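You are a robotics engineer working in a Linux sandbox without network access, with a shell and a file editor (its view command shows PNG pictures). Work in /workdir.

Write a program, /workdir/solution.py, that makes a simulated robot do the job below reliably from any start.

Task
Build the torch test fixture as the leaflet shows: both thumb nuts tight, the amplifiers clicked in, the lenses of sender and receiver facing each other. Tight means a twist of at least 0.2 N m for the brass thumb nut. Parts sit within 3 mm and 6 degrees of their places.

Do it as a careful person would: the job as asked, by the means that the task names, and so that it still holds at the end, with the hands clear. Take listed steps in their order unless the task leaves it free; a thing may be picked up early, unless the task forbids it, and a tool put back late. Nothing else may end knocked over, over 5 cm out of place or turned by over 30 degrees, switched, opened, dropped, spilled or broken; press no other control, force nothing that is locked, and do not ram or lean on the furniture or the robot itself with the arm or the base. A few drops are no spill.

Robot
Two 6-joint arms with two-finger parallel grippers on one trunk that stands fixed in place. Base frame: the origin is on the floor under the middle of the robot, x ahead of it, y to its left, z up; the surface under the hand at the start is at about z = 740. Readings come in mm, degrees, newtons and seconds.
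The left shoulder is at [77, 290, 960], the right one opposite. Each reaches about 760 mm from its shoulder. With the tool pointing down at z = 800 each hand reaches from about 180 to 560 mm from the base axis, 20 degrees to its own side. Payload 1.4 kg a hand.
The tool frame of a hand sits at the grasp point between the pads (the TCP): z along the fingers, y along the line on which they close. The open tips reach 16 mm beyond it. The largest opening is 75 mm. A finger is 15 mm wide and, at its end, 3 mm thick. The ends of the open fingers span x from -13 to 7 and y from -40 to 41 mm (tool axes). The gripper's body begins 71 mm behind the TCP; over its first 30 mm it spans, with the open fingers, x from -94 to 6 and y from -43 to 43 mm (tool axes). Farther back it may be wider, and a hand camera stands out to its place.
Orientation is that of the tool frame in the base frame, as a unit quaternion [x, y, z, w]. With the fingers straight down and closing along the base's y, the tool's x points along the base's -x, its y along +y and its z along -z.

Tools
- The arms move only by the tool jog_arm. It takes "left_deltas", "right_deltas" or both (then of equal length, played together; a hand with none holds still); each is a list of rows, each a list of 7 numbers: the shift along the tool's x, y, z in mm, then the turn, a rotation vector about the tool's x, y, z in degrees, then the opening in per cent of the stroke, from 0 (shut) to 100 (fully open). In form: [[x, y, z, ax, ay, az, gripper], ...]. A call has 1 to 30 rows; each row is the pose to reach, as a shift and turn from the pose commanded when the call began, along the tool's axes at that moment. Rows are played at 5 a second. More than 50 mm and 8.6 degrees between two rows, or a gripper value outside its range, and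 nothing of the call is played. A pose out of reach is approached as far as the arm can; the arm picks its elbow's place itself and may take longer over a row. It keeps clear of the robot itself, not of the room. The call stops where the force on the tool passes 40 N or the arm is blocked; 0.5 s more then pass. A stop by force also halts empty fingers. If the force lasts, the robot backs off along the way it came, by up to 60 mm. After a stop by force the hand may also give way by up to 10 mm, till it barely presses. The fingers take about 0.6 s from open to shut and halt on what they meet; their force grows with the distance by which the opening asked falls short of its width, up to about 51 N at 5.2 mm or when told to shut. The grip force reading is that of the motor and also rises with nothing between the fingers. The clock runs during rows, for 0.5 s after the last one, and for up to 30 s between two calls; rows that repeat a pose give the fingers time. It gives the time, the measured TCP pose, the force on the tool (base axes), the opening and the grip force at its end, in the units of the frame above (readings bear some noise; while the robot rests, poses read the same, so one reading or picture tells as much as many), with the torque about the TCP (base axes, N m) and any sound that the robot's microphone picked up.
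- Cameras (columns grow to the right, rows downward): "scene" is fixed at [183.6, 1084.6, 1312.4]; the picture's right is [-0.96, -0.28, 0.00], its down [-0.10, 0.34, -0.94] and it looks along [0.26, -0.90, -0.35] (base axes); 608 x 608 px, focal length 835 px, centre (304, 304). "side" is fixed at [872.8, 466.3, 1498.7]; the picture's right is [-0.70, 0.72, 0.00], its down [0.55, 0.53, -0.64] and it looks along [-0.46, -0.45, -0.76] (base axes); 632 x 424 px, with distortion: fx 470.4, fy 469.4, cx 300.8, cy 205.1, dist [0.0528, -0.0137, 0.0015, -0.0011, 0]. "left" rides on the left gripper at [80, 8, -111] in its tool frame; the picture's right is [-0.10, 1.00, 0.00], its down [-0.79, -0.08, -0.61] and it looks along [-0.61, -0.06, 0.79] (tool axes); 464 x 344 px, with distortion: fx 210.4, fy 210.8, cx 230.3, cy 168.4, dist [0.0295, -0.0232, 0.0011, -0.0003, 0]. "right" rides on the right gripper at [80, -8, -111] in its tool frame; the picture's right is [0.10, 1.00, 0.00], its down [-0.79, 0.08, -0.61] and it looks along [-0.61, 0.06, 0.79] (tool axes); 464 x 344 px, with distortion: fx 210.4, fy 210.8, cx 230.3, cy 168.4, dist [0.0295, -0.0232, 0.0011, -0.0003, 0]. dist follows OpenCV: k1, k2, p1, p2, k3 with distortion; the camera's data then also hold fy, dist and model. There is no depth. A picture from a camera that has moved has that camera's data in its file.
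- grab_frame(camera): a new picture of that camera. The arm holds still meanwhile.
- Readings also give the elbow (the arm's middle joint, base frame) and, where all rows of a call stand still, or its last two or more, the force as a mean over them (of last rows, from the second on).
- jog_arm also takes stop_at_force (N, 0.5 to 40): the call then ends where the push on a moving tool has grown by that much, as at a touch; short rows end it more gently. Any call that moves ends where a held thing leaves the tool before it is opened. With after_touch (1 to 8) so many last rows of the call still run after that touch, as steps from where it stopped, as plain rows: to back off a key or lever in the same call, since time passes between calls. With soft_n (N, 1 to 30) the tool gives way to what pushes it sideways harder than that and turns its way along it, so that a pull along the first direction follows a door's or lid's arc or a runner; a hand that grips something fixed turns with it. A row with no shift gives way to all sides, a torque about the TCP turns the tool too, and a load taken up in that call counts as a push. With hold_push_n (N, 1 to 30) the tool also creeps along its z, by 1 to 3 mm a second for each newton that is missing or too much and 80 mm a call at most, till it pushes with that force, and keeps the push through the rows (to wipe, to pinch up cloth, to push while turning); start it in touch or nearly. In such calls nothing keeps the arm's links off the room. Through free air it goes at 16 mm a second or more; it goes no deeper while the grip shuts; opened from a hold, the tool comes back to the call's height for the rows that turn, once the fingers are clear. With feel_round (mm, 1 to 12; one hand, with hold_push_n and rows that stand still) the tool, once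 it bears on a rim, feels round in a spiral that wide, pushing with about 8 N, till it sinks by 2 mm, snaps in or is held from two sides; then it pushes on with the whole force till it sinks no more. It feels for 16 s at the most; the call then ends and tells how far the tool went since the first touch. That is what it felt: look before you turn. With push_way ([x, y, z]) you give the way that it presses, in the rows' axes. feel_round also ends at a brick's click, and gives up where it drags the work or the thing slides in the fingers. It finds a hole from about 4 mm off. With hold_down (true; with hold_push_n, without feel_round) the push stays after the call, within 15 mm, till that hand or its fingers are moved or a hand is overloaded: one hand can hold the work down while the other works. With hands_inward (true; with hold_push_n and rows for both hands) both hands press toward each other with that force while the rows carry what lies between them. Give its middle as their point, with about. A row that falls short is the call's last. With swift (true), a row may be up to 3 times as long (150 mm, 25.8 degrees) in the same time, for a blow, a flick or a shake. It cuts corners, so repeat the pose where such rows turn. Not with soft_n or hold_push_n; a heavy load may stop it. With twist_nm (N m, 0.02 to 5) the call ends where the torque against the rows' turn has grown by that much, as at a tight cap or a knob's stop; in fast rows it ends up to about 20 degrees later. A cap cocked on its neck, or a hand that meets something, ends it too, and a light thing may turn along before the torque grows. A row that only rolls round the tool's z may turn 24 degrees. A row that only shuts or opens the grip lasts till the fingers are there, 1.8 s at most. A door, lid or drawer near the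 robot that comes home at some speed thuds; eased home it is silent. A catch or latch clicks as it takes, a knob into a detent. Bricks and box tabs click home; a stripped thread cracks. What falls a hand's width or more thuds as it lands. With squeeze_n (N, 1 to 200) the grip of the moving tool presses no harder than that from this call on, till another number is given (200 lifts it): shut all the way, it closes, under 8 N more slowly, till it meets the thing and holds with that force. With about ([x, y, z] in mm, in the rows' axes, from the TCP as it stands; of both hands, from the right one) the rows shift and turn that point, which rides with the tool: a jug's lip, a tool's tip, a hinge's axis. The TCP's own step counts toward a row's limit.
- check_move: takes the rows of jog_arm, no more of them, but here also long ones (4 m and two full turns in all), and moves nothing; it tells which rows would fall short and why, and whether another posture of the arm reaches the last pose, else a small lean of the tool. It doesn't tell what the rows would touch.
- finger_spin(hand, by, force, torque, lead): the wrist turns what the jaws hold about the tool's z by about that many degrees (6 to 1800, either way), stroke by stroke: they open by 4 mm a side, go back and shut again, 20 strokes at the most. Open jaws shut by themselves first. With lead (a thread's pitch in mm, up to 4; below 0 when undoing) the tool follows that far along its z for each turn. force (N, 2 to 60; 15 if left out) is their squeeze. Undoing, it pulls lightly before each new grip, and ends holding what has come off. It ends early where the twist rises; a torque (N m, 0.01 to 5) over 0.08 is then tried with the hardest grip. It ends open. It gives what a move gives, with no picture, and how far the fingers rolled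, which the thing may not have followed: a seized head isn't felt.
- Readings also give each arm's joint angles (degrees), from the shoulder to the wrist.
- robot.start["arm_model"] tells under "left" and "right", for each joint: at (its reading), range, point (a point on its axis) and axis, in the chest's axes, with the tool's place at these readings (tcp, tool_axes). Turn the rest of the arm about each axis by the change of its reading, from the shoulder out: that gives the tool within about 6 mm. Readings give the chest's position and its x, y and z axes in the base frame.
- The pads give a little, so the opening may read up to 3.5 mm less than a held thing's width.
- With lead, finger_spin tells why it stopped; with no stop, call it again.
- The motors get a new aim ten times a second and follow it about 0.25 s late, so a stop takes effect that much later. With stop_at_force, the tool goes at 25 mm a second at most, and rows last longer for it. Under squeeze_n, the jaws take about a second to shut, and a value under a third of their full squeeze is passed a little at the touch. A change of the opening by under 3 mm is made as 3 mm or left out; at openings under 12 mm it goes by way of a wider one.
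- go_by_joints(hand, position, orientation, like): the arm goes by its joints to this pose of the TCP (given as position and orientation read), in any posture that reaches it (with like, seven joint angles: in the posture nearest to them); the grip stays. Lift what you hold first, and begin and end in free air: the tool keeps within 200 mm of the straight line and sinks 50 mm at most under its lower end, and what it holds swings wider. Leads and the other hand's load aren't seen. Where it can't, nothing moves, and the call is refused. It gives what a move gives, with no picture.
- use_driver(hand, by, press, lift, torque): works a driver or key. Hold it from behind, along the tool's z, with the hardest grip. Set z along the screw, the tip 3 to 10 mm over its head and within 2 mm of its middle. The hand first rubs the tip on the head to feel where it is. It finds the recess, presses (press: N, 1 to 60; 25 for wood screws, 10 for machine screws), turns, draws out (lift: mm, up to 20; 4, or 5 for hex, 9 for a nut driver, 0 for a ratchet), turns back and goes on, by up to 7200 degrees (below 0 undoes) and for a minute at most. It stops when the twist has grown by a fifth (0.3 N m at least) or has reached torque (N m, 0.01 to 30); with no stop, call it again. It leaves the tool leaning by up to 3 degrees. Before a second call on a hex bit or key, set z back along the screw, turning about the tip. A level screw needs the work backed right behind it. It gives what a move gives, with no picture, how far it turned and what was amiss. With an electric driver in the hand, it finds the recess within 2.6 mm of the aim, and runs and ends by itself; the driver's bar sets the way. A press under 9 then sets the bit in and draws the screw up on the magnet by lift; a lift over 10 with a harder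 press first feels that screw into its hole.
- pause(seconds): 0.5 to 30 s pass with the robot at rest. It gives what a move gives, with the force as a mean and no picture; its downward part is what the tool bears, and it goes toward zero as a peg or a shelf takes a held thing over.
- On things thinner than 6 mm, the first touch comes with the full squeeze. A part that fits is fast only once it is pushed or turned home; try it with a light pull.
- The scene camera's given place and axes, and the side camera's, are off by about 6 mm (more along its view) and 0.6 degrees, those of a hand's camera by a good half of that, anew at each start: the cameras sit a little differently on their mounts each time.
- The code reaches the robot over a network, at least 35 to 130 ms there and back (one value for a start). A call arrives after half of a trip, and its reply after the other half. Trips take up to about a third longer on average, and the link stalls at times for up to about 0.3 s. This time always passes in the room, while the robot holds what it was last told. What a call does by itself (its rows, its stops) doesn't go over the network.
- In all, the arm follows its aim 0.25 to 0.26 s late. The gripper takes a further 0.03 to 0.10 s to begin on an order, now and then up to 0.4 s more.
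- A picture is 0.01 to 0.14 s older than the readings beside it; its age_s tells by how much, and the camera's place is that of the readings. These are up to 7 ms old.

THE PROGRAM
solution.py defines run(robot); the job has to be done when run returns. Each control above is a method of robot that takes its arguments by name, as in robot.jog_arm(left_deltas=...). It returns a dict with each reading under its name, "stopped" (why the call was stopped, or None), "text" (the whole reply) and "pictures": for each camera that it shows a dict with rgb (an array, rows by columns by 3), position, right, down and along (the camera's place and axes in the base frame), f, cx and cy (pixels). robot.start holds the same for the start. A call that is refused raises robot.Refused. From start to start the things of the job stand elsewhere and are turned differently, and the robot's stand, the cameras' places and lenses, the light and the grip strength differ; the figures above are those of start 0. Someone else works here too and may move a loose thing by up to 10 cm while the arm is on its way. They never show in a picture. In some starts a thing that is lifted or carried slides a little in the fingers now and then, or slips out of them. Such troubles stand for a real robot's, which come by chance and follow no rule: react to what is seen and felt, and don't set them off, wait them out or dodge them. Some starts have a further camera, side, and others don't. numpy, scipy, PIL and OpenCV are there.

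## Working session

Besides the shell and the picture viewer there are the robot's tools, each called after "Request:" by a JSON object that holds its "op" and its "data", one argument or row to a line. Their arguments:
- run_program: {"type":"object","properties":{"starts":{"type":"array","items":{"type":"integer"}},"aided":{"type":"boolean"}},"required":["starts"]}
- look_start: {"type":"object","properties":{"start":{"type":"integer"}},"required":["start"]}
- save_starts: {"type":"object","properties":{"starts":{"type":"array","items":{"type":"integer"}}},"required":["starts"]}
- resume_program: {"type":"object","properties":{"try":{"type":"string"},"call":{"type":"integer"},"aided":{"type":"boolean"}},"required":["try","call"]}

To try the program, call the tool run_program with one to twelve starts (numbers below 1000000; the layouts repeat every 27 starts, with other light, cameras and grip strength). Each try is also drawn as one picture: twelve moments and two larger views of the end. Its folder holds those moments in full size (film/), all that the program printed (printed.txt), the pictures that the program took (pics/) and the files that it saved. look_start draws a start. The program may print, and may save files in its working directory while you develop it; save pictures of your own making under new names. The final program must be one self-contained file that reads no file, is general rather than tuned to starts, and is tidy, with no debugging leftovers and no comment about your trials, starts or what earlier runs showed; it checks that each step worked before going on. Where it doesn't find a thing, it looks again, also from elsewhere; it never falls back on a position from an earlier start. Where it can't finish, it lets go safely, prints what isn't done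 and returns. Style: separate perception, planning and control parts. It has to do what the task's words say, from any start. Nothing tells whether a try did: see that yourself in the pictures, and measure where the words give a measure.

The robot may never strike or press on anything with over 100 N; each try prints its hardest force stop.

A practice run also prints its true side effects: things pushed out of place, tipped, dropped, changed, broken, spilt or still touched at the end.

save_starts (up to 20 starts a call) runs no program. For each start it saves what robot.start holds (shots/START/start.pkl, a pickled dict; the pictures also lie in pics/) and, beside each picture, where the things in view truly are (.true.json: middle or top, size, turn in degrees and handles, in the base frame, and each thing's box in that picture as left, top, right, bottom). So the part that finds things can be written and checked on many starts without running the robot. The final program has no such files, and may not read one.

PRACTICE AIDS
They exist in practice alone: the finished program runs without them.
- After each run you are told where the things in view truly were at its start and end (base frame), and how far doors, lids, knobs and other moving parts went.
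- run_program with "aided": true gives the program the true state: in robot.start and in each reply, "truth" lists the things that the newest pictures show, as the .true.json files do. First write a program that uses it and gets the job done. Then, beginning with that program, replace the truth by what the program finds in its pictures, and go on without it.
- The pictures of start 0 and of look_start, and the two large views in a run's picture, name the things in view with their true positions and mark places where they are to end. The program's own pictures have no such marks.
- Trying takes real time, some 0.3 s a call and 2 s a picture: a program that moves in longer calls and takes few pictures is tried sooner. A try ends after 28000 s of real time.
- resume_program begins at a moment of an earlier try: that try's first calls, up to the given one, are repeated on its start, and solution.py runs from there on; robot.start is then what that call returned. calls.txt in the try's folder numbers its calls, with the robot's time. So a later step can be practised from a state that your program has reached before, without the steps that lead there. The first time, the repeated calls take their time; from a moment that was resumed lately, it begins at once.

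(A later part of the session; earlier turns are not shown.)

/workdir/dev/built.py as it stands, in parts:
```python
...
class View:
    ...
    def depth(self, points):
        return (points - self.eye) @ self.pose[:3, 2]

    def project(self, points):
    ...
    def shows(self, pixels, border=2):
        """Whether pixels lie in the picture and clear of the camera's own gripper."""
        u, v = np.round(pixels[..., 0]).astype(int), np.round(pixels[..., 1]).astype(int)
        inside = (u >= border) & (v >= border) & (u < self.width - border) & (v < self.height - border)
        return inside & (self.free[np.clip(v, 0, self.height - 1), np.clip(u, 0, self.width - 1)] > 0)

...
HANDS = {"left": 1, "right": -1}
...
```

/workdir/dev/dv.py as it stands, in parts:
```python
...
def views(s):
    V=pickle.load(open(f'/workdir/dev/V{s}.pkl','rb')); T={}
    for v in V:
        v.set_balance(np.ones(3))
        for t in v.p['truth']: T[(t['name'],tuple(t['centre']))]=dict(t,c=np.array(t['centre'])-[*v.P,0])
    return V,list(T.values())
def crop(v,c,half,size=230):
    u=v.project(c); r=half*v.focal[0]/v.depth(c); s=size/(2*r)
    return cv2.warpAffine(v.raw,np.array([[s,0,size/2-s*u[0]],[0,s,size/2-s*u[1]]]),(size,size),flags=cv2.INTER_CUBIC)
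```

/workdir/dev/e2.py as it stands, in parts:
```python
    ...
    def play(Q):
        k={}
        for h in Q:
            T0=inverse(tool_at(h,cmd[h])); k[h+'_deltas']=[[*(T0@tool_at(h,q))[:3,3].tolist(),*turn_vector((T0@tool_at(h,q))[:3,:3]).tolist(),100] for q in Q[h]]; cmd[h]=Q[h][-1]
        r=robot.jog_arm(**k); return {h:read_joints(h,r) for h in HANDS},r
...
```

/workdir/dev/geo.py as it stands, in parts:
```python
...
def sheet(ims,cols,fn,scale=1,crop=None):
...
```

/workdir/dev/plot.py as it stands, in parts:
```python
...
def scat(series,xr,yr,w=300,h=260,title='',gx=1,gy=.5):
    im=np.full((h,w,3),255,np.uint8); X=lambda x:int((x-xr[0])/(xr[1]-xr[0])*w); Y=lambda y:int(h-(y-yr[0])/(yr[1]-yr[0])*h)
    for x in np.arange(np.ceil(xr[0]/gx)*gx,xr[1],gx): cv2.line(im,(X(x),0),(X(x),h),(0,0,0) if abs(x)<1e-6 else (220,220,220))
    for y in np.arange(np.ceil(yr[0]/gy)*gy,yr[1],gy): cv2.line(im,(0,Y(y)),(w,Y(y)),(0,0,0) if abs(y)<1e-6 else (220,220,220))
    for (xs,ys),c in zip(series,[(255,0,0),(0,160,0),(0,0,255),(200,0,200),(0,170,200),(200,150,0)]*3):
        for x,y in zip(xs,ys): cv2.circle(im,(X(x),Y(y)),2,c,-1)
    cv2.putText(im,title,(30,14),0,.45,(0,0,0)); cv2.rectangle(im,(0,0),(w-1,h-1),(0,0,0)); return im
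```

```bash
cd /workdir; cat src/c_vision.py src/d_arm.py; cat dev/e2.py; cat dev/mk.sh
```

```text
# ----------------------------------------------------------------------------
# Perception: pictures and the edges of known solids in them
# ----------------------------------------------------------------------------
class View:
    """A picture with its lens and the camera's pose (x right, y down, z along)."""

    def __init__(self, picture, balance=np.ones(3)):
        self.raw = np.asarray(picture["rgb"])[..., :3]
        self.height, self.width = self.raw.shape[:2]
        self.focal = np.array([picture["f"], picture.get("fy", picture["f"])], float)
        self.middle = np.array([picture["cx"], picture["cy"]], float)
        self.lens = np.array(picture.get("dist", np.zeros(5)), float)
        self.given = pose(picture["position"], Rotation.from_matrix(
            np.stack([picture["right"], picture["down"], picture["along"]], 1)).as_matrix())
        self.pose = self.given
        self.free = np.ones((self.height, self.width), np.uint8)
        self.set_balance(balance)

    def set_balance(self, balance):
        self.balance = balance
        self.image = cv2.GaussianBlur(self.raw.astype(np.float32) * balance.astype(np.float32), (0, 0), 0.5)

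    @property
    def eye(self):
        return self.pose[:3, 3]

    def depth(self, points):
        return (points - self.eye) @ self.pose[:3, 2]

    def project(self, points):
        local = (np.asarray(points, float) - self.eye) @ self.pose[:3, :3]
        depth = np.maximum(local[..., 2], 1e-3)
        x, y = np.clip(local[..., 0] / depth, -9, 9), np.clip(local[..., 1] / depth, -9, 9)
        k1, k2, p1, p2, k3 = self.lens
        r2 = np.minimum(x * x + y * y, 2.2)
        radial = 1 + r2 * (k1 + r2 * (k2 + r2 * k3))
        bent = np.stack([x * radial + 2 * p1 * x * y + p2 * (r2 + 2 * x * x),
                         y * radial + 2 * p2 * x * y + p1 * (r2 + 2 * y * y)], -1)
        return bent * self.focal + self.middle

    def rays(self, pixels):
        matrix = np.array([[self.focal[0], 0, self.middle[0]], [0, self.focal[1], self.middle[1]], [0, 0, 1]])
        flat = cv2.undistortPoints(np.asarray(pixels, float).reshape(-1, 1, 2), matrix, self.lens)[:, 0]
        return unit(np.c_[flat, np.ones(len(flat))]) @ self.pose[:3, :3].T

    def on_level(self, pixels, height):
        rays = self.rays(pixels)
        return self.eye + rays * ((height - self.eye[2]) / np.minimum(rays[:, 2], -1e-3))[:, None]

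    def shows(self, pixels, border=2):
        """Whether pixels lie in the picture and clear of the camera's own gripper."""
        u, v = np.round(pixels[..., 0]).astype(int), np.round(pixels[..., 1]).astype(int)
        inside = (u >= border) & (v >= border) & (u < self.width - border) & (v < self.height - border)
        return inside & (self.free[np.clip(v, 0, self.height - 1), np.clip(u, 0, self.width - 1)] > 0)

    def sample(self, pixels, image=None):
        image = self.image if image is None else image
        flat = pixels.reshape(-1, 2).astype(np.float32)
        padded = np.zeros((len(flat) // 1024 + 1, 1024, 2), np.float32)
        padded.reshape(-1, 2)[:len(flat)] = flat
        values = cv2.remap(image, padded, None, cv2.INTER_LINEAR, borderMode=cv2.BORDER_REPLICATE)
        return values.reshape((-1,) + image.shape[2:])[:len(flat)].reshape(pixels.shape[:-1] + image.shape[2:])


@dataclass
class Edges:
    """Points on a shape's outline, with the colour step that each should show in the picture."""
    points: np.ndarray
    across: np.ndarray
    contrast: np.ndarray
    owner: np.ndarray
    found: np.ndarray = None
    weight: np.ndarray = None

    def __len__(self):
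        return len(self.points)


def visible_edges(view, shape, others=None, spacing=3.0):
    """The edges of shape that the view shows, given the other solids round it."""
    scene = shape if others is None else shape + others
    points, tangents, owner = shape.outline(view.eye, spacing / view.focal[0])
    keep = view.shows(view.project(points)) & (view.depth(points) > 30)
    points, tangents, owner = points[keep], tangents[keep], owner[keep]
    rays, distance = unit(points - view.eye), np.linalg.norm(points - view.eye, axis=1)
    side = unit(np.cross(rays, tangents))
    step = side * 0.35 / view.focal[0]
    depth, index = scene.cast(view.eye, unit(np.r_[rays - step, rays + step]))
    depth, index = depth.reshape(2, -1), index.reshape(2, -1)
    slack = 1.0 + distance * 0.01
    own = (index == owner) & (np.abs(depth - distance) < 4 * slack)
    flip = own[1] & ~own[0]
    side[flip] *= -1
    beyond_index, beyond_depth = np.where(flip, index[0], index[1]), np.where(flip, depth[0], depth[1])
    inner = shape.material[owner]
    outer = np.where(beyond_index >= 0, scene.material[beyond_index], MATERIAL["room"])
    keep = (own[0] != own[1]) & (beyond_depth > distance - slack) & (CONTRAST[inner, outer].any(1))
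    return Edges(points[keep], side[keep], CONTRAST[inner[keep], outer[keep]], owner[keep])


def edge_normals(view, edges):
    """The edges' pixels, their outward normals there, and the pixel shift along these per mm in space."""
    pixels = view.project(edges.points)
    local = view.project(edges.points[:, None] + np.eye(3) * 0.1) - pixels[:, None]
    tangent = np.einsum("nij,ni->nj", local, np.cross(edges.across, unit(edges.points - view.eye)))
    normal = unit(tangent[:, ::-1] * [1, -1])
    normal *= np.sign(np.einsum("nij,ni,nj->n", local, edges.across, normal))[:, None]
    return pixels, normal, np.einsum("nij,nj->ni", local, normal) * 10


def edge_profiles(view, edges, pixels, normal, reach):
    """How strongly the expected colour step shows at each half pixel along the normals."""
    offsets = np.arange(-reach - 1, reach + 1.01, 0.5)
    line = pixels[:, None] + normal[:, None] * offsets[:, None]
    sideways = (normal[:, ::-1] * [1, -1])[:, None]
    colours = sum(view.sample(line + s * sideways) for s in (-1, 0, 1)) / 3
    signal = np.einsum("nkc,nc->nk", colours, edges.contrast)
    level = (colours[:, :-3] + colours[:, 3:]).mean(2) / 2 + 25
    slope = (signal[:, :-3] - signal[:, 3:])
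    clear = view.shows(line, 0)
    return (offsets[:-3] + offsets[3:]) / 2, slope * (clear[:, :-3] & clear[:, 3:]), level


def match_edges(view, edges, reach):
    """Look for each edge within reach pixels of where it should be."""
    pixels, normal, _ = edge_normals(view, edges)
    offsets, slope, level = edge_profiles(view, edges, pixels, normal, reach)
    peak = (slope[:, 1:-1] >= slope[:, :-2]) & (slope[:, 1:-1] > slope[:, 2:]) & (
        np.minimum(slope[:, :-2], slope[:, 2:]) > 0)
    strength = np.clip(slope[:, 1:-1] / level[:, 1:-1] / 0.12, 0, None) * peak
    best = np.argmax(np.sqrt(strength) * np.exp(-0.5 * (offsets[1:-1] / reach) ** 2), 1)
    rows = np.arange(len(edges))
    before, top, after = (slope[rows, best + k] for k in range(3))
    fine = 0.25 * (after - before) / np.maximum(2 * top - before - after, 1e-6)
    edges.found = pixels + normal * (offsets[best + 1] + np.clip(fine, -0.25, 0.25))[:, None]
    edges.weight = np.clip((strength[rows, best] - 0.15) / 0.85, 0, 1)
    return edges


def edge_equations(view, edges, centre, scale):
    """Normal equations for the twist (mm, degrees about centre) that takes the edges to where they were found."""
    pixels, normal, gradient = edge_normals(view, edges)
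    error = np.sum((edges.found - pixels) * normal, 1)
    weight = edges.weight / (1 + (error / scale) ** 2) ** 2
    jacobian = np.c_[gradient, np.radians(np.cross(edges.points - centre, gradient))]
    return jacobian.T * weight @ jacobian, jacobian.T * weight @ error, weight
# ----------------------------------------------------------------------------
# The arm: six joints (yaw, shoulder, elbow, pitch, sway, roll), the same way round for both hands
# ----------------------------------------------------------------------------
HANDS = {"left": 1, "right": -1}
UPPER_ARM, FOREARM, ELBOW_BEND, WRIST_LINK = 264.0, 252.24, 13.76, 74.0
WRIST_TO_TCP = np.array([44.0, 0.0, 166.3])
JOINT_LOW = np.array([-100.0, -60, 24, -84, -84, -114])
JOINT_HIGH = np.array([100.0, 112, 168, 85, 84, 114])
STIFFNESS = np.radians([80.0, 80, 80, 10, 10, 10])
DOWN = np.diag([-1.0, 1, -1])


def foot(hand):
    return np.array([60.0, 300.0 * HANDS[hand], 960.0])


def chain(hand, q):
    """A point on each joint's axis, the axes, and the tool's pose; q may hold many postures."""
    q = np.asarray(q, float)
    yaw = about(2, q[..., 0])
    shoulder = foot(hand) + yaw[..., 0] * 20
    elbow = shoulder + (yaw @ about(1, q[..., 1]))[..., 2] * UPPER_ARM
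    pitch_point = elbow + (yaw @ about(1, q[..., 1] + q[..., 2] - ELBOW_BEND))[..., 2] * FOREARM
    pitched = yaw @ about(1, q[..., 1] + q[..., 2] + q[..., 3])
    wrist = pitch_point + pitched[..., 2] * WRIST_LINK
    tool = pitched @ about(0, q[..., 4]) @ about(2, q[..., 5])
    points = np.stack([foot(hand) + 0 * wrist, shoulder, elbow, pitch_point, wrist, wrist], -2)
    axes = np.stack([yaw[..., 2], yaw[..., 1], yaw[..., 1], yaw[..., 1], pitched[..., 0], tool[..., 2]], -2)
    return points, axes, pose(wrist + tool @ WRIST_TO_TCP, tool)


def tool_at(hand, q):
    return chain(hand, q)[2]


def joints_for(hand, tool):
    """The posture for each tool pose; a pose that is too far gives a straight elbow."""
    wrist = tool[..., :3, 3] - tool[..., :3, :3] @ WRIST_TO_TCP - foot(hand)
    yaw = np.degrees(np.arctan2(wrist[..., 1], wrist[..., 0]))
    m = about(2, -yaw) @ tool[..., :3, :3]
    pitch = np.arctan2(m[..., 0, 2], m[..., 2, 2]) % (2 * np.pi)
    out = np.hypot(wrist[..., 0], wrist[..., 1]) - 20 - WRIST_LINK * np.sin(pitch)
    up = wrist[..., 2] - WRIST_LINK * np.cos(pitch)
    bend = np.arccos(np.clip((out ** 2 + up ** 2 - UPPER_ARM ** 2 - FOREARM ** 2) / (2 * UPPER_ARM * FOREARM), -1, 1))
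    shoulder = np.degrees(np.arctan2(out, up) - np.arctan2(FOREARM * np.sin(bend), UPPER_ARM + FOREARM * np.cos(bend)))
    elbow = np.degrees(bend) + ELBOW_BEND
    return np.stack([yaw, shoulder, elbow, np.degrees(pitch) - shoulder - elbow,
                     np.degrees(np.arcsin(np.clip(-m[..., 1, 2], -1, 1))),
                     np.degrees(np.arctan2(m[..., 1, 0], m[..., 1, 1]))], -1)


def joint_room(q):
    """Degrees left to the nearest joint limit."""
    return np.minimum(q - JOINT_LOW, JOINT_HIGH - q).min(-1)


def jacobian(hand, q, point=None):
    """Shift of a point on the tool (mm) and turn of the tool (degrees) for a degree of each joint."""
    points, axes, tool = chain(hand, q)
    point = tool[:3, 3] if point is None else point
    return np.c_[np.radians(np.cross(axes, point - points)), axes].T


def weight_torque(hand, q):
    """The torque of the arm's own weight on each joint, roughly (N m)."""
    points, axes, tool = chain(hand, q)
    centres = [points[0], points[1:3].mean(0), points[2:4].mean(0), points[3:5].mean(0),
               points[4] + 20 * tool[:3, 2], points[4] + 70 * tool[:3, 2] + 3 * tool[:3, 0]]
    masses = np.array([0, 1.47, 0.98, 0.47, 0.4, 0.6])
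    moments = np.cross(np.array(centres)[None] - points[:, None], -0.00981 * EZ) * np.triu(np.tile(masses, (6, 1)))[..., None]
    return np.sum(moments.sum(1) * axes, 1)


def read_joints(hand, reply):
    """The posture from all readings of a reply together, finer than the joint readings alone."""
    angles, side = reply[hand + "_joint angles"], -HANDS[hand]
    q = np.array([side * angles[0], angles[1], angles[3], angles[4], side * (angles[5] - 90), side * angles[6]])
    points, _, tool = chain(hand, q)
    read = pose(reply[hand + "_position"], Rotation.from_quat(reply[hand + "_orientation"]).as_matrix())
    elbow = jacobian(hand, q, points[2])[:3] * [1, 1, 0, 0, 0, 0]
    rows = np.r_[np.eye(6) / 0.04, jacobian(hand, q) / np.repeat([0.12, 0.06], 3)[:, None], elbow / 0.3]
    errors = np.r_[np.zeros(6), twist_between(tool, read) / np.repeat([0.12, 0.06], 3),
                   (reply[hand + "_elbow"] - points[2]) / 0.3]
    return q + np.linalg.lstsq(rows, errors, rcond=None)[0]
import pickle
def run(robot):
    rng=np.random.default_rng(1); log=[]
    cmd={h:read_joints(h,robot.start) for h in HANDS}
    def play(Q):
        k={}
        for h in Q:
            T0=inverse(tool_at(h,cmd[h])); k[h+'_deltas']=[[*(T0@tool_at(h,q))[:3,3].tolist(),*turn_vector((T0@tool_at(h,q))[:3,:3]).tolist(),100] for q in Q[h]]; cmd[h]=Q[h][-1]
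        r=robot.jog_arm(**k); return {h:read_joints(h,r) for h in HANDS},r
    for post in ({'left':[0,45,70,25,5,10],'right':[0,15,100,55,-20,30]},{'left':[0,25,105,10,30,-60],'right':[0,60,40,50,0,0]}):
        tg={h:np.array(post[h],float) for h in HANDS}
        play({h:np.linspace(cmd[h],tg[h],25) for h in HANDS}); q,r=play({h:[tg[h]]*4 for h in HANDS})
        for i in range(90):
            n=1+i%3; A={}
            for h in HANDS:
                g=weight_torque(h,q[h]); thr=np.array([.2,.5+abs(g[1])*.12,.4+abs(g[2])*.14,.7,.55,.6])
                sg=np.where(np.abs(q[h]-tg[h])>1.5,np.sign(tg[h]-q[h]),rng.choice([-1,1],6))
                A[h]=sg*(thr+rng.uniform(0,1,6)*[.7,1.8,1.8,1.2,1.2,1.2]*(1.4 if n==1 else 1))
            q1,r=play({h:[q[h]+A[h]]*n+[q[h]] for h in HANDS})
            q2=q1
            if i%10==0: q2,r=play({h:[q1[h]]*3 for h in HANDS})
            log.append((n,q,A,q1,q2)); q=q2
    pickle.dump(log,open('log.pkl','wb'))
#!/bin/bash
# mk.sh file... : solution.py = src + extra dev files
cd /workdir; for f in src/*.py "$@"; do cat $f; echo; echo; done | sed -e :a -e '/^\n*$/{$d;N;ba' -e '}' > solution.py; python3 -m py_compile solution.py && wc -l solution.py
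```

```bash
cd /workdir; cat dev/a3.py dev/a5.py dev/dv.py dev/geo.py dev/load.py dev/plot.py dev/ba.py dev/a6.py dev/e1.py; cat tab.py
```

```text
from load import *
D=dict(bl=110,bw=270,bz=760,mx0=-205,mx1=75,my0=-282,my1=290,sx0=-31,sx1=31,sy=-101,si=19,so=27,sz=772,ax=-41,ay0=15,ay1=85,ai=15,aj=41,aw=3,az=764,
 px=-150,py=0,hb=32,hh=26,hy=28,hs=7,hx=17,hyy=76,ux0=0,ux1=34,uy0=-36,uy1=116,ud=5,ul=803,us=790)
def model(d):
    d=types.SimpleNamespace(**d)
    S=[box((d.mx0+d.mx1)/2,(d.my0+d.my1)/2,d.mx1-d.mx0,d.my1-d.my0,740,748,'mat'),box(0,0,d.bl-.02,d.bw-.02,748,d.bz-.1,'cradle'),box(0,0,d.bl,d.bw,d.bz-.1,d.bz,'base')]
    S+=[frame(x,d.sy,d.si,d.si,(d.so-d.si)/2,d.bz,d.sz,'black') for x in (d.sx0,d.sx1)]
    S+=[frame(d.ax,y,d.ai,d.aj,d.aw,d.bz,d.az,'black') for y in (d.ay0,d.ay1)]
    S+=[box(d.px,d.py,56,176,760,768,'plate')]
    S+=[cylinder(d.px+a*d.hx,d.py+b*d.hyy,d.hs,767,768.05,'hole') for a in(1,-1) for b in(1,-1)]
    S+=[cylinder(d.px,d.py+d.hy,d.hb,767,768.05,'hole'),cylinder(d.px,d.py-d.hy,d.hh,767,768.05,'hole')]
    S+=[cylinder(x,y,d.ud,d.bz,z,'steel') for x,y,z in((d.ux0,d.uy0,d.us),(d.ux1,d.uy0,d.ul),(d.ux0,d.uy1,d.ul),(d.ux1,d.uy1,d.us))]
    return union(S)
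TAB=box(0,0,900,1600,700,740,'table')
def mask(v):
    cv2.fillPoly(v.free,[np.array([(178,130),(40,240),(60,344),(420,344),(420,235),(292,125),(283,140),(283,235),(190,235),(190,150)])],0)
def locate(v,S,prior,sig=np.array([8,8,8,3,3,3.]),reaches=(14,10,7,5,3,2,2)):
    for reach in reaches:
        E=match_edges(v,visible_edges(v,S,TAB),reach)
        for it in range(3):
            H,g,w=edge_equations(v,E,v.eye,max(reach*0.4,0.6)); k=1/(0.5+reach*.3)**2
            x=np.linalg.solve(H*k+np.diag(sig**-2.),-g*k-twist_between(prior,v.pose)/sig**2); v.pose=nudged(v.pose,x)
    return E,w
if __name__=='__main__':
  V=[]
  for run,P in (('006_start5',(410,10)),('006_start4',(460,110)),('006_start3',(510,-40))):
    for p in pics(run,('left','right'))[2:]:
        v=View(p); mask(v); v.given=v.pose=shifted(v.given,[-P[0],-P[1],0]); v.p=p; v.run=run; v.P=P
        best=None; S=model(D)
        for a in (-3,0,3):
          for b in (-3,0,3):
            v.pose=nudged(v.given,[0,0,-5,a,b,0]); E,w=locate(v,S,v.given,reaches=(10,6,3,2))
            if best is None or w.sum()>best[0]: best=(w.sum(),v.pose,len(w))
        v.pose=best[1]; print(run,p['cam'],int(best[0]),best[2],twist_between(v.given,v.pose)); V.append(v)
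  pickle.dump(V,open('/workdir/dev/V.pkl','wb'))
  sheet([overlay(v,visible_edges(v,S,TAB),2)[:380] for v in V[:16:2]],2,'a')
from ba import *
import a3
from a3 import locate,mask,TAB
D=dict(a3.D,bl=112,bw=270,mx0=-199.7,mx1=77.5,my0=-287.5,my1=287.5,sx0=-32.6,sx1=33.4,sy=-100.3,si=19,so=26.6,sz=774,ax=-41.6,az=765.7,aw=2.8,hb=34,hh=28,hs=6.2,ux0=-2,ux1=32,uy0=-35,uy1=117,ul=803,us=791)
S=a3.model(D); S=S[S.material!=MATERIAL['steel']]
def work(s):
    run=f'008_start{s}'; L=pics(run,('left','right')); pl=[t for t in L[0]['truth'] if t['name']=='nest plate'][0]['centre']; P=(pl[0]+150,pl[1]); V=[]
    for p in L:
        v=View(p); mask(v); v.given=v.pose=shifted(v.given,[-P[0],-P[1],0]); v.p=p; v.run=run; v.P=P; v.n=0; V.append(v)
        if len(visible_edges(v,S,TAB))<60: continue
        best=None
        for a,b in ((0,0),(4,0),(-4,0),(0,4),(0,-3),(4,4),(-4,4)):
            v.pose=nudged(v.given,[5,0,-3,a,b,0]); E,w=locate(v,S,v.given,reaches=(12,6,3,2))
            if best is None or w.sum()>best[0]: best=(w.sum(),v.pose,len(w))
        v.pose=best[1]; E,w=locate(v,S,v.given,reaches=(2,1.5)); v.n=w.sum(); v.frac=w.mean(); v.H=edge_equations(v,E,v.eye,.6)[0]
    for v in V: del v.image
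    pickle.dump(V,open(f'V{s}.pkl','wb')); print(s,[f'{v.frac:.2f}' for v in V if v.n])
if __name__=='__main__':
    import multiprocessing as mp
    mp.Pool(2).map(work,[1,6,7,11,12,19])
from load import *
def views(s):
    V=pickle.load(open(f'/workdir/dev/V{s}.pkl','rb')); T={}
    for v in V:
        v.set_balance(np.ones(3))
        for t in v.p['truth']: T[(t['name'],tuple(t['centre']))]=dict(t,c=np.array(t['centre'])-[*v.P,0])
    return V,list(T.values())
def crop(v,c,half,size=230):
    u=v.project(c); r=half*v.focal[0]/v.depth(c); s=size/(2*r)
    return cv2.warpAffine(v.raw,np.array([[s,0,size/2-s*u[0]],[0,s,size/2-s*u[1]]]),(size,size),flags=cv2.INTER_CUBIC)
import numpy as np, cv2, pickle, json
np.set_printoptions(precision=1,suppress=True,linewidth=200)
def Rcam(p): return np.stack([p['right'],p['down'],p['along']],1).astype(float)
def Kd(p): return np.array([[p['f'],0,p['cx']],[0,p.get('fy',p['f']),p['cy']],[0,0,1.]]),np.array(p.get('dist',np.zeros(5)),float)
def ray(p,uv):
    K,d=Kd(p); n=cv2.undistortPoints(np.array(uv,float).reshape(-1,1,2),K,d).reshape(-1,2)
    return np.c_[n,np.ones(len(n))]@Rcam(p).T
def hit(p,uv,z):
    r=ray(p,uv); o=np.array(p['position']); return o+r*((z-o[2])/r[:,2])[:,None]
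def proj(p,X):
    K,d=Kd(p); c=(np.array(X,float).reshape(-1,3)-p['position'])@Rcam(p)
    return cv2.projectPoints(c,np.zeros(3),np.zeros(3),K,d)[0].reshape(-1,2)
def start(s): return pickle.load(open(f'/workdir/shots/{s}/start.pkl','rb'))
def pics(run,cam=None):
    L=pickle.load(open(f'/workdir/runs/{run}/log.pkl','rb')); out=[]; last=None
    for n,k,r in L:
        if 'left_position' in r: last=r
        for c,p in r.get('pictures',{}).items():
            if cam is None or c in cam: out.append(dict(p,cam=c,read=last,truth=r.get('truth')))
    return out
def sheet(ims,cols,fn,scale=1,crop=None):
    ims=[i['rgb'] if isinstance(i,dict) else i for i in ims]
    if crop: ims=[i[crop[1]:crop[3],crop[0]:crop[2]] for i in ims]
    if scale!=1: ims=[cv2.resize(i,None,fx=scale,fy=scale,interpolation=cv2.INTER_CUBIC if scale>1 else cv2.INTER_AREA) for i in ims]
    h=max(i.shape[0] for i in ims); w=max(i.shape[1] for i in ims); rows=-(-len(ims)//cols)
    W=np.zeros((rows*h,cols*w,3),np.uint8)
    for k,i in enumerate(ims):
        i=np.ascontiguousarray(i if i.ndim==3 else np.dstack([i]*3)).astype(np.uint8).copy(); cv2.putText(i,str(k),(2,12),0,0.45,(255,0,255),1)
        W[k//cols*h:k//cols*h+i.shape[0],k%cols*w:k%cols*w+i.shape[1]]=i
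    cv2.imwrite('/workdir/v/'+fn+'.png',W[...,::-1])
import glob,sys,types
src=''.join(open(f).read()+'\n\n' for f in sorted(glob.glob('/workdir/src/*.py')))
open('/workdir/dev/built.py','w').write(src)
sys.path.insert(0,'/workdir/dev')
from built import *
from geo import pics,sheet,start,pickle,json
def overlay(v,E,s=3,col=(255,0,255),im=None):
    if im is None: im=cv2.resize(v.raw,None,fx=s,fy=s,interpolation=cv2.INTER_CUBIC)
    P=E.points if hasattr(E,'points') else E
    for u in v.project(P): cv2.circle(im,tuple(np.round(((u+.5)*s-.5)*16).astype(int).tolist()),12,col,-1,cv2.LINE_AA,4)
    return im
import numpy as np,cv2
def scat(series,xr,yr,w=300,h=260,title='',gx=1,gy=.5):
    im=np.full((h,w,3),255,np.uint8); X=lambda x:int((x-xr[0])/(xr[1]-xr[0])*w); Y=lambda y:int(h-(y-yr[0])/(yr[1]-yr[0])*h)
    for x in np.arange(np.ceil(xr[0]/gx)*gx,xr[1],gx): cv2.line(im,(X(x),0),(X(x),h),(0,0,0) if abs(x)<1e-6 else (220,220,220))
    for y in np.arange(np.ceil(yr[0]/gy)*gy,yr[1],gy): cv2.line(im,(0,Y(y)),(w,Y(y)),(0,0,0) if abs(y)<1e-6 else (220,220,220))
    for (xs,ys),c in zip(series,[(255,0,0),(0,160,0),(0,0,255),(200,0,200),(0,170,200),(200,150,0)]*3):
        for x,y in zip(xs,ys): cv2.circle(im,(X(x),Y(y)),2,c,-1)
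    cv2.putText(im,title,(30,14),0,.45,(0,0,0)); cv2.rectangle(im,(0,0),(w-1,h-1),(0,0,0)); return im
from load import *
def bundle(V,model,D,fixed,others,rounds=(3,2,2,1.5,1.5),camsig=np.array([8,8,8,3,3,3.]),dsig=3.,spacing=3.):
    D=dict(D); names=[k for k in D if k not in fixed]; n=len(names); D0=dict(D)
    for reach in rounds:
        S=model(D); Ss=[model({**D,k:D[k]+0.01}) for k in names]
        H=np.eye(n)/dsig**2; g=np.array([D0[k]-D[k] for k in names])/dsig**2; back=[]; tot=0; se=0
        for v in V:
            E=match_edges(v,visible_edges(v,S,others(v) if callable(others) else others,spacing),reach)
            px,nm,gr=edge_normals(v,E); e=np.sum((E.found-px)*nm,1); w=E.weight/(1+(e/max(.6,reach*.35))**2)**2/0.5**2
            o=E.owner; loc=np.einsum('ni,nij->nj',E.points-S.centre[o],S.axes[o])/S.half[o]
            Jd=np.stack([np.sum((T.centre[o]+np.einsum('nij,nj->ni',T.axes[o],loc*T.half[o])-E.points)*gr,1)*100 for T in Ss],1)
            Jc=-np.c_[gr,np.radians(np.cross(E.points-v.eye,gr))]
            A=Jc.T*w@Jc+np.diag(camsig**-2); B=Jc.T*w@Jd; a=Jc.T*w@e-twist_between(v.given,v.pose)/camsig**2
            Ai=np.linalg.inv(A); H+=Jd.T*w@Jd-B.T@Ai@B; g+=Jd.T*w@e-B.T@Ai@a; back.append((Ai,B,a)); tot+=w.sum(); se+=(w*e*e).sum()
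        x=np.linalg.solve(H,g)
        for v,(Ai,B,a) in zip(V,back): v.pose=nudged(v.pose,Ai@(a-B@x))
        for k,d in zip(names,x): D[k]+=d
    sd=np.sqrt(np.diag(np.linalg.inv(H)))
    print('rms',np.sqrt(se/tot).round(3),'n',int(tot*.25),', '.join(f'{k}={D[k]:.2f}({s:.2f})' for k,s in zip(names,sd)))
    return D
from load import *
import xlib
from scipy.optimize import least_squares
def frames(h,a):
    out=[]; R=about(2,a[0]); p=np.array([60,-300*xlib.SG[h],960.]); out.append((p,EZ)); p=p+R@[20,0,0]; n=R[:,1]
    out.append((p,n)); p=p+R@about(1,a[1])@[0,0,264]; out.append((p,n)); p=p+R@about(1,a[1]+a[2]-13.76)@[0,0,252.24]; out.append((p,n))
    R=R@about(1,a[1]+a[2]+a[3]); p=p+R@[0,0,74]; out.append((p,R[:,0])); R=R@about(0,a[4]); out.append((p,R[:,2])); R=R@about(2,a[5])
    return out,pose(p+R@[44,0,166.3],R)
def grav(h,a):
    F,T=frames(h,a); m=[(1,(F[1][0]+F[2][0])/2,1.47),(2,(F[2][0]+F[3][0])/2,.98),(3,(F[3][0]+F[4][0])/2,.47),(4,F[4][0]+T[:3,2]*20,.4),(5,F[4][0]+T[:3,2]*70+T[:3,0]*3,.6)]
    return np.array([sum(np.cross(c-F[j][0],[0,0,-9.81*w])@F[j][1] for k,c,w in m if k>=j)/1000 for j in range(6)])
def data(s,h):
    V=[v for v in pickle.load(open(f'V{s}.pkl','rb')) if v.p['cam']==h]
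    r=V[1].p['read']; 
    M=np.mean([twist_between(pose(),inverse(frames(h,xlib.qa(h,v.p['read']))[1])@shifted(v.given,[*v.P,0])) for v in V],0); M=nudged(pose(),M)
    V=[v for v in V if v.n>150 and v.frac>.5]
    for v in V:
        T=shifted(v.given,[*v.P,0])@inverse(M); v.q=xlib.ik(h,T[:3,3],T[:3,:3]); v.dq=v.p['read'].get('dq',np.zeros(6)); v.g=grav(h,v.q)
        v.L=np.linalg.cholesky(np.linalg.inv(np.linalg.inv(v.H+np.eye(6)*1e-6)*1.0+np.diag(np.array([.1,.1,.1,.03,.03,.03])**2))).T
    return V,M
def fit(s,h,use,show=False):
    V,M=data(s,h)
    sig=np.r_[[3]*6,[4]*3,[.5]*3,[.3 if 'g' in use else 1e-4]*6,[.3 if 'b' in use else 1e-4]*6,[5,5,2,.3,.3,.3] if 'w' in use else [1e-4]*6,[.02 if 's' in use else 1e-6]*6,[.3 if 'p' in use else 1e-4]*6]
    def err(x):
        x=x*sig; o=[]
        for v in V:
            T=frames(h,v.q+x[:6]+x[12:18]*v.g+x[18:24]*np.tanh(v.dq*4)+x[30:36]*v.q+x[36:42]*np.tanh(v.g*10))[1]@nudged(M,x[6:12])
            T=nudged(pose(),x[24:30])@shifted(T,[-v.P[0],-v.P[1],0]); o.append(twist_between(T,v.pose))
        return np.array(o)
    r=least_squares(lambda x:np.r_[np.concatenate([v.L@e for v,e in zip(V,err(x))]),x*.5],np.zeros(42),loss='soft_l1',f_scale=2)
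    e=err(r.x); np.set_printoptions(precision=2)
    print(s,h,use,len(V),'cost',round(r.cost/len(V),1),'med',np.median(np.abs(e),0))
    if show:
        x=r.x*sig; print('   off',x[:6],'mount',x[6:12],'g',x[12:18],'\n   b',x[18:24],'w',x[24:30],'s',x[30:36]*100,'p',x[36:42])
if __name__=='__main__':
  for s in (6,11):
    for h in ('left','right'):
        for use in ('','g','gb','gbw','gbws','gbwsp'): fit(s,h,use,use in('gbwsp',))
def jto(x,h,q,hold=2,g=None):
    p0,R0=x.cmd[h]; q0=ik(h,p0,R0)
    if g is not None: x.g[h]=g
    for n in range(1,60):
        P=[fk(h,q0+(q-q0)*i/n) for i in range(n+1)]
        if all(np.linalg.norm(a[0]-b[0])<45 and np.linalg.norm(rv(a[1].T@b[1]))<8.3 for a,b in zip(P,P[1:])): break
    P=P[1:]+[P[-1]]*hold
    for i in range(0,len(P),30):
        p0,R0=x.cmd[h]
        r=x.call('jog_arm',**{h+'_deltas':[[*map(float,R0.T@(p-p0)),*map(float,rv(R0.T@R)),x.g[h]] for p,R in P[i:i+30]]})
        x.cmd[h]=P[i:i+30][-1]
    r['cmd']=(h,*x.cmd[h]); r['dq']=qa(h,r)-q
    for k in r:
        if 'reach' in k: print(k,r[k])
    return r
def run(robot):
    x=C(robot); T=robot.start['truth']; t0=time.time()
    pl=[t for t in T if t['name']=='nest plate'][0]['centre']; o=np.array([pl[0]+150,pl[1],0])
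    rng=np.random.default_rng(int(abs(T[0]['centre'][0])))
    park={h:np.array([-SG[h]*35.,-5,100,80,0,0]) for h in SG}
    jto(x,'right',park['right'])
    for h in SG:
        tg=[np.array(t['centre']) for t in T if (t['centre'][1]-o[1])*SG[h]<30]*2+[o+[rng.uniform(-30,30),rng.uniform(-110,120),765] for i in range(12)]
        Q=[]
        for c in tg:
            for k in range(4000):
                R=rz(rng.uniform(-100,100))@ry(-rng.uniform(-20,42))@DOWN
                a=np.radians(rng.uniform(8,28)); d=R@np.array([-np.sin(a),rng.uniform(-.3,.3),np.cos(a)])
                p=c-d*rng.uniform(150,240+k*.05)-R@[80,0,-111]
                q=ik(h,p,R)
                pts=np.array([p+R@v for v in ([0,0,16],[-94,60,-71],[-94,-60,-71],[95,0,-111])])
                if pts[:,2].min()<862 or q[2]<25 or q[2]>150 or abs(q[3])>84 or abs(q[5])>112 or abs(q[4])>70: continue
                if (pts[:,0]-(o[0]+60+(pts[:,2]-740)*.5)).max()>0 or pts[:,0].min()<170: continue
                Q.append(q); break
        q=ik(h,*x.cmd[h])
        while Q:
            i=np.argmin([np.abs((a-q)*[2,2,2,1,1,.7]).max() for a in Q]); n=Q.pop(i)
            lo=min(min((fk(h,q+(n-q)*s)[0]+fk(h,q+(n-q)*s)[1]@v)[2] for v in ([0,0,16],[95,0,-111])) for s in np.linspace(0,1,9))
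            if lo<858: jto(x,h,(q+n)/2-[0,8,0,0,0,0],hold=0)
            q=n; jto(x,h,q,hold=3); x.pic(h)
        jto(x,h,park[h]+[0,0,0,-50,0,0])
        for g in (0,40,100): jto(x,h,park[h]+[0,0,0,-50,0,0],g=g,hold=5); x.pic(h)['tag']='open'
    x.pic('scene'); x.pic('side') if 'side' in robot.start['pictures'] else 0
    x.save(); print('wall',time.time()-t0)
import json,glob,pickle
for s in range(27):
    seen={}
    for f in sorted(glob.glob(f'shots/{s}/pics/*.true.json')):
        for t in json.load(open(f))['things']:
            seen[(t['name'],tuple(t['centre']))]=t
    st=pickle.load(open(f'shots/{s}/start.pkl','rb'))
    print('--',s,len(seen),list(st['pictures']),st['left_position'],st['right_position'])
    print('  '+'; '.join(f"{k[0].split()[-1]} {int(k[1][0])},{int(k[1][1])},{int(k[1][2])} y{int(t['yaw'])}"+(f" T{t['tilt']}" if t['tilt'] else '') for k,t in sorted(seen.items())))
```

View /workdir/start0/pics/000_scene.png

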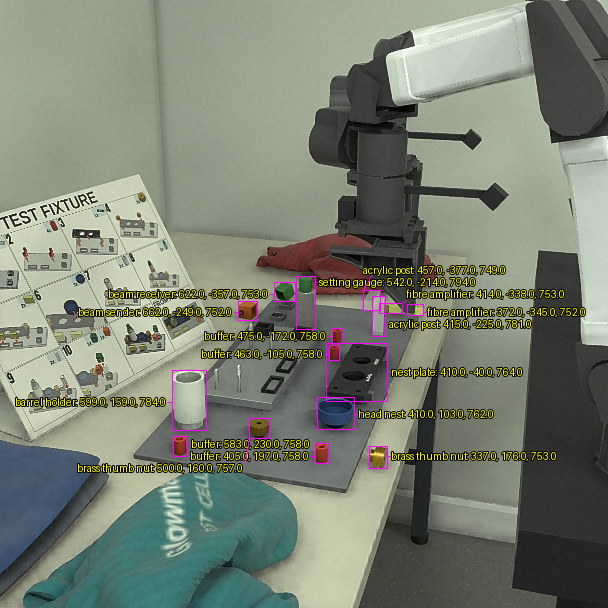

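```bash
cd /workdir; cat > /tmp/t.py <<'E'
import json,glob,pickle,collections
import numpy as np
A=collections.defaultdict(list)
for s in range(27):
    seen={}
    for f in sorted(glob.glob(f'shots/{s}/pics/*.true.json')):
        for t in json.load(open(f))['things']:
            seen[(t['name'],tuple(t['centre']))]=t
    P=[t for t in seen.values() if t['name']=='nest plate'][0]['centre']
    for t in seen.values():
        A[t['name']].append((s,int(t['centre'][0]),int(t['centre'][1]),int(t['centre'][2]),t['tilt'],t['centre'][0]-P[0]-150,t['centre'][1]-P[1]))
for k,v in A.items():
    a=np.array(v,float)
    print(k,len(v),'x',a[:,1].min(),a[:,1].max(),'y',a[:,2].min(),a[:,2].max(),'rel x',a[:,5].min(),a[:,5].max(),'y',a[:,6].min(),a[:,6].max())
    print('   tilt',sorted(collections.Counter(int(x) for x in a[:,4]).items()))
    r=np.minimum(np.hypot(a[:,1]-60,a[:,2]-300),np.hypot(a[:,1]-60,a[:,2]+300)); print('   reach',np.percentile(r,[0,10,50,75,90,100]).round())
print(collections.Counter((x[1]+150,x[2]) for x in A['nest plate']))
E
python3 /tmp/t.py
python3 - <<'E'
s=open('/workdir/dev/e2.py').read()
s=s.replace("r=robot.jog_arm(**k);","r=robot.jog_arm(**k,swift=sw);").replace("def play(Q):","def play(Q,sw=False):").replace("[q[h]] for h in HANDS})\n            q2=q1","[q[h]] for h in HANDS},True)\n            q2=q1").replace("[q1[h]]*3 for h in HANDS})","[q1[h]]*3 for h in HANDS},True)")
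open('/workdir/dev/e2.py','w').write(s)
E
dev/mk.sh dev/e2.py
```

```text
buffer 108 x 193.0 648.0 y -172.0 422.0 rel x -224.0 103.0 y -132.0 316.0
   tilt [(0, 93), (90, 15)]
   reach [142. 248. 376. 449. 521. 640.]
nest plate 27 x 260.0 460.0 y -90.0 110.0 rel x -150.0 -150.0 y 0.0 0.0
   tilt [(0, 27)]
   reach [276. 314. 397. 430. 436. 466.]
barrel holder 27 x 284.0 723.0 y 121.0 405.0 rel x -176.0 163.0 y 141.0 345.0
   tilt [(0, 21), (81, 1), (90, 5)]
   reach [226. 314. 518. 581. 609. 666.]
head nest 27 x 212.0 538.0 y -77.0 391.0 rel x -213.0 78.0 y -137.0 281.0
   tilt [(0, 24), (23, 1), (24, 1), (27, 1)]
   reach [155. 262. 356. 409. 463. 478.]
setting gauge 27 x 227.0 654.0 y -405.0 -6.0 rel x -185.0 144.0 y -371.0 -58.0
   tilt [(0, 21), (60, 1), (82, 1), (86, 1), (90, 3)]
   reach [177. 279. 380. 469. 529. 611.]
acrylic post 54 x 247.0 704.0 y -435.0 158.0 rel x -214.0 137.0 y -345.0 71.0
   tilt [(0, 46), (85, 1), (90, 7)]
   reach [200. 277. 408. 473. 582. 700.]
beam sender 27 x 185.0 712.0 y -377.0 146.0 rel x -225.0 108.0 y -316.0 36.0
   tilt [(0, 15), (24, 1), (27, 1), (67, 4), (90, 6)]
   reach [209. 258. 405. 485. 534. 662.]
beam receiver 27 x 243.0 685.0 y -393.0 101.0 rel x -235.0 109.0 y -317.0 23.0
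   tilt [(0, 17), (17, 1), (18, 1), (19, 1), (20, 1), (22, 1), (27, 1), (67, 2), (90, 2)]
   reach [246. 325. 386. 499. 572. 651.]
brass thumb nut 54 x 239.0 662.0 y -135.0 416.0 rel x -223.0 122.0 y -45.0 306.0
   tilt [(0, 40), (7, 4), (51, 1), (90, 7), (180, 2)]
   reach [185. 282. 426. 497. 547. 647.]
fibre amplifier 54 x 201.0 657.0 y -392.0 150.0 rel x -216.0 98.0 y -307.0 154.0
   tilt [(70, 1), (72, 1), (73, 1), (76, 3), (79, 1), (80, 2), (81, 1), (82, 1), (83, 1), (85, 1), (88, 1), (90, 28), (93, 1), (94, 1), (95, 1), (97, 1), (98, 1), (99, 1), (100, 1), (103, 1), (104, 2), (108, 1), (109, 1)]
   reach [189. 270. 362. 437. 498. 639.]
Counter({(560, -40): 6, (560, -90): 2, (460, 110): 2, (510, 10): 2, (510, 110): 2, (460, -90): 1, (510, -40): 1, (410, 10): 1, (410, 110): 1, (510, -90): 1, (510, 60): 1, (460, 60): 1, (560, 60): 1, (560, 110): 1, (460, 10): 1, (410, 60): 1, (460, -40): 1, (610, 60): 1})
491 solution.py
```

Request:
{"op": "run_program", "data": {
  "starts": [5,3]
}}

```text
start 5: the program ran to its end; ended at 254 s after 202 calls; force stops 0; side effects: none; picture: runs/010_start5/film.png
truly, at the start (base frame, mm): buffer middle [313.0, 143.0, 758.0], turned -109.0 degrees; buffer middle [214.0, 239.0, 758.0], turned -99.0 degrees; buffer middle [348.0, 222.0, 758.0], turned -124.0 degrees; buffer middle [310.0, 183.0, 758.0], turned -102.0 degrees; nest plate middle [260.0, 10.0, 764.0], turned -90.0 degrees; barrel holder middle [412.0, 246.0, 784.0], turned -69.0 degrees; head nest middle [224.0, 155.0, 762.0], turned 146.0 degrees; setting gauge middle [227.0, -240.0, 794.0], turned -35.0 degrees; acrylic post middle [485.0, -185.0, 781.0], turned 57.0 degrees; beam sender middle [219.0, -119.0, 761.0], turned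 110.0 degrees; acrylic post middle [374.0, -189.0, 781.0], turned 66.0 degrees; beam receiver middle [395.0, -274.0, 761.0], turned -10.0 degrees; brass thumb nut middle [499.0, -18.0, 750.0], turned -7.0 degrees; brass thumb nut middle [532.0, 288.0, 749.0], turned -134.0 degrees; fibre amplifier middle [319.0, -115.0, 755.0], turned 124.0 degrees; fibre amplifier middle [322.0, 41.0, 755.0], turned -88.0 degrees
truly, at the end (base frame, mm): buffer middle [313.0, 143.0, 758.0], turned -109.0 degrees; buffer middle [214.0, 239.0, 758.0], turned -99.0 degrees; buffer middle [348.0, 222.0, 758.0], turned -124.0 degrees; buffer middle [310.0, 183.0, 758.0], turned -102.0 degrees; nest plate middle [260.0, 10.0, 764.0], turned -90.0 degrees; barrel holder middle [412.0, 246.0, 784.0], turned -69.0 degrees; head nest middle [224.0, 155.0, 762.0], turned 146.0 degrees; setting gauge middle [227.0, -240.0, 794.0], turned -35.0 degrees; acrylic post middle [485.0, -185.0, 781.0], turned 57.0 degrees; beam sender middle [219.0, -119.0, 761.0], turned 110.0 degrees; beam receiver middle [395.0, -274.0, 761.0], turned -10.0 degrees; brass thumb nut middle [499.0, -18.0, 750.0], turned -7.0 degrees; brass thumb nut middle [532.0, 288.0, 749.0], turned -134.0 degrees; fibre amplifier middle [319.0, -115.0, 755.0], turned 124.0 degrees; fibre amplifier middle [322.0, 41.0, 755.0], turned -88.0 degrees; fixture leaflet middle [667.0, -91.0, 873.0], turned -80.0 degrees

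start 3: the program ran to its end; ended at 266 s after 202 calls; force stops 0; side effects: none; picture: runs/010_start3/film.png
truly, at the start (base frame, mm): buffer middle [603.0, -27.0, 750.0], turned 107.0 degrees; buffer middle [394.0, 215.0, 758.0], turned 89.0 degrees; buffer middle [433.0, 143.0, 758.0], turned -59.0 degrees; buffer middle [298.0, 167.0, 750.0], turned -47.0 degrees; nest plate middle [360.0, -40.0, 764.0], turned -90.0 degrees; barrel holder middle [575.0, 224.0, 784.0], turned 92.0 degrees; head nest middle [312.0, 102.0, 762.0], turned 28.0 degrees; setting gauge middle [325.0, -179.0, 794.0], turned -21.0 degrees; acrylic post middle [576.0, -328.0, 781.0], turned 140.0 degrees; beam sender middle [387.0, -326.0, 761.0], turned -3.0 degrees; acrylic post middle [427.0, -282.0, 781.0], turned 28.0 degrees; beam receiver middle [533.0, -262.0, 761.0], turned 0.0 degrees; brass thumb nut middle [404.0, 98.0, 757.0], turned -169.0 degrees; brass thumb nut middle [502.0, 242.0, 757.0], turned -121.0 degrees; fibre amplifier middle [304.0, -272.0, 754.0], turned -163.0 degrees; fibre amplifier middle [487.0, -306.0, 755.0], turned 156.0 degrees
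truly, at the end (base frame, mm): buffer middle [603.0, -27.0, 750.0], turned 107.0 degrees; buffer middle [394.0, 215.0, 758.0], turned 89.0 degrees; buffer middle [433.0, 143.0, 758.0], turned -59.0 degrees; buffer middle [298.0, 167.0, 750.0], turned -47.0 degrees; nest plate middle [360.0, -40.0, 764.0], turned -90.0 degrees; barrel holder middle [575.0, 224.0, 784.0], turned 92.0 degrees; head nest middle [312.0, 102.0, 762.0], turned 28.0 degrees; setting gauge middle [325.0, -179.0, 794.0], turned -21.0 degrees; acrylic post middle [576.0, -328.0, 781.0], turned 140.0 degrees; beam sender middle [387.0, -326.0, 761.0], turned -3.0 degrees; acrylic post middle [427.0, -282.0, 781.0], turned 28.0 degrees; beam receiver middle [533.0, -262.0, 761.0], turned 0.0 degrees; brass thumb nut middle [404.0, 98.0, 757.0], turned -169.0 degrees; brass thumb nut middle [502.0, 242.0, 757.0], turned -121.0 degrees; fibre amplifier middle [304.0, -272.0, 754.0], turned -163.0 degrees; fibre amplifier middle [487.0, -306.0, 755.0], turned 156.0 degrees
```

```bash
cd /workdir/dev; cat > /tmp/p.py <<'E'
import sys; sys.path.insert(0,'/workdir/dev')
from load import *
from plot import scat
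ims=[]
L=pickle.load(open('/workdir/runs/010_start5/log.pkl','rb'))
for part,h in ((L[:90],'left'),(L[:90],'right')):
  for j in range(6):
    ser=[]
    for n in (1,2,3):
        ser.append(([A[h][j] for m,q,A,q1,q2 in part if m==n],[q1[h][j]-q[h][j] for m,q,A,q1,q2 in part if m==n]))
    ims.append(scat(ser,(-4,4) if j else (-1.5,1.5),(-2,2) if j else (-1,1),w=300,h=220,title=f'{h} J{j+1}'))
sheet(ims,3,'a')
np.set_printoptions(precision=2)
for m,q,A,q1,q2 in L[:90:10]: print(q2['left']-q1['left'])
E
python3 /tmp/p.py
```

```text
[-0.11  0.05 -0.02  0.02 -0.09 -0.1 ]
[ 0.02  0.06 -0.07  0.03 -0.01 -0.03]
[-0.02 -0.09  0.1  -0.09 -0.06  0.03]
[ 0.01 -0.02  0.05 -0.05  0.04  0.02]
[ 0.05 -0.01 -0.02 -0.03  0.09  0.01]
[ 0.01 -0.   -0.   -0.   -0.01 -0.06]
[-0.01  0.   -0.   -0.    0.   -0.  ]
[-0.   -0.06  0.03 -0.01 -0.11  0.01]
[-0.   -0.02  0.55 -0.06 -0.02  0.04]
```

View /workdir/v/a.png

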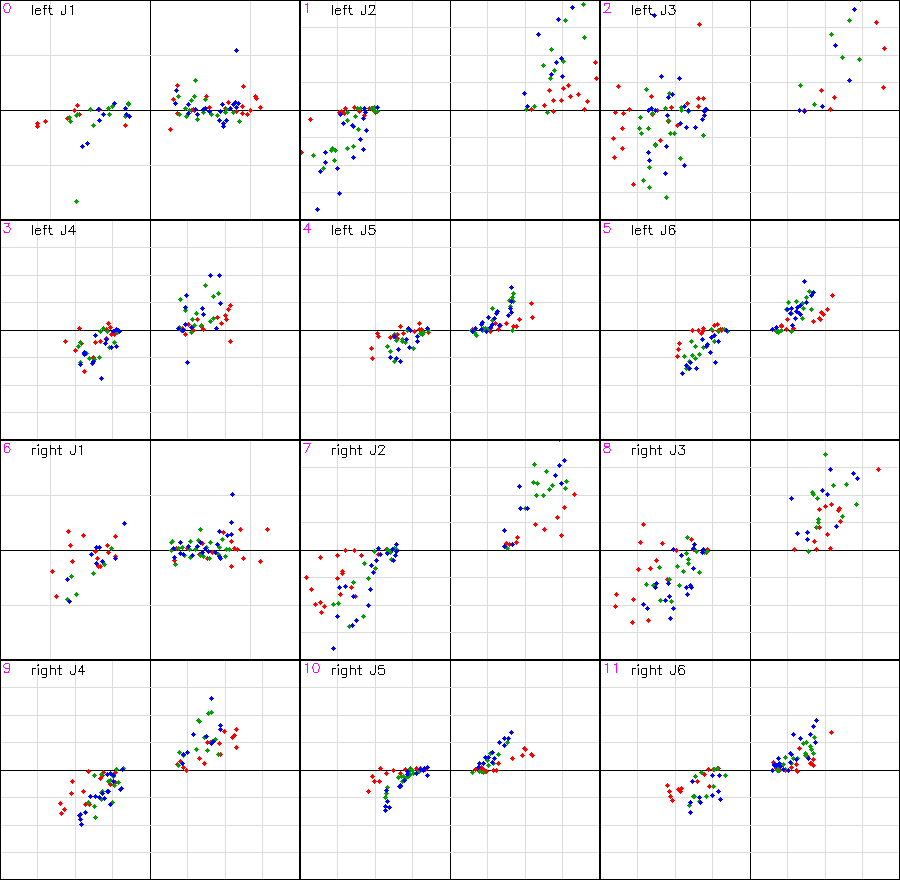

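```bash
cd /workdir
cd dev; cat > /tmp/p.py <<'E'
import sys; sys.path.insert(0,'/workdir/dev')
from dv import *
import a3
names=sys.argv[1].split(','); half=float(sys.argv[2]); ims=[]
C={n:[] for n in names}
for s in (1,6,7,11,12,19):
    V,T=views(s)
    for t in T:
        for n in names:
            if n in t['name']:
                c=[]
                for v in V:
                    if v.n>120 and v.frac>.5:
                        d=v.depth(t['c']); r=half*v.focal[0]/d*.7; u=v.project(t['c'])
                        if d>40 and v.shows(u+np.array([[r,r],[r,-r],[-r,r],[-r,-r],[0,0]])).all(): c.append((np.linalg.norm(t['c']-v.eye),s,v,t))
                c.sort(key=lambda x:x[0]); C[n]+=c[:2]
for n in names:
    c=sorted(C[n],key=lambda x:x[0]-40*(x[3]['tilt']>30))[:int(sys.argv[3])]
    print(n,[(s,int(d),t['tilt']) for d,s,v,t in c])
    ims+=[crop(v,t['c'],half,190) for d,s,v,t in c]
sheet(ims,6,'a')
E
cp /tmp/p.py crops.py; python3 crops.py buffer,nut,sender,receiver,amplifier 27 6 && echo ok
```

```text
buffer [(12, 214, 0), (6, 256, 90), (19, 217, 0), (6, 221, 0), (11, 223, 0), (19, 224, 0)]
nut [(6, 221, 90), (6, 223, 90), (12, 253, 51), (19, 220, 0), (19, 222, 0), (7, 232, 7)]
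sender [(6, 236, 90), (7, 216, 0), (11, 262, 67), (12, 237, 24), (7, 237, 0), (19, 248, 0)]
receiver [(7, 240, 90), (6, 215, 0), (7, 261, 90), (1, 232, 17), (19, 233, 0), (1, 233, 17)]
amplifier [(12, 212, 90), (12, 215, 90), (1, 216, 90), (19, 236, 90), (12, 236, 90), (6, 237, 90)]
ok
```

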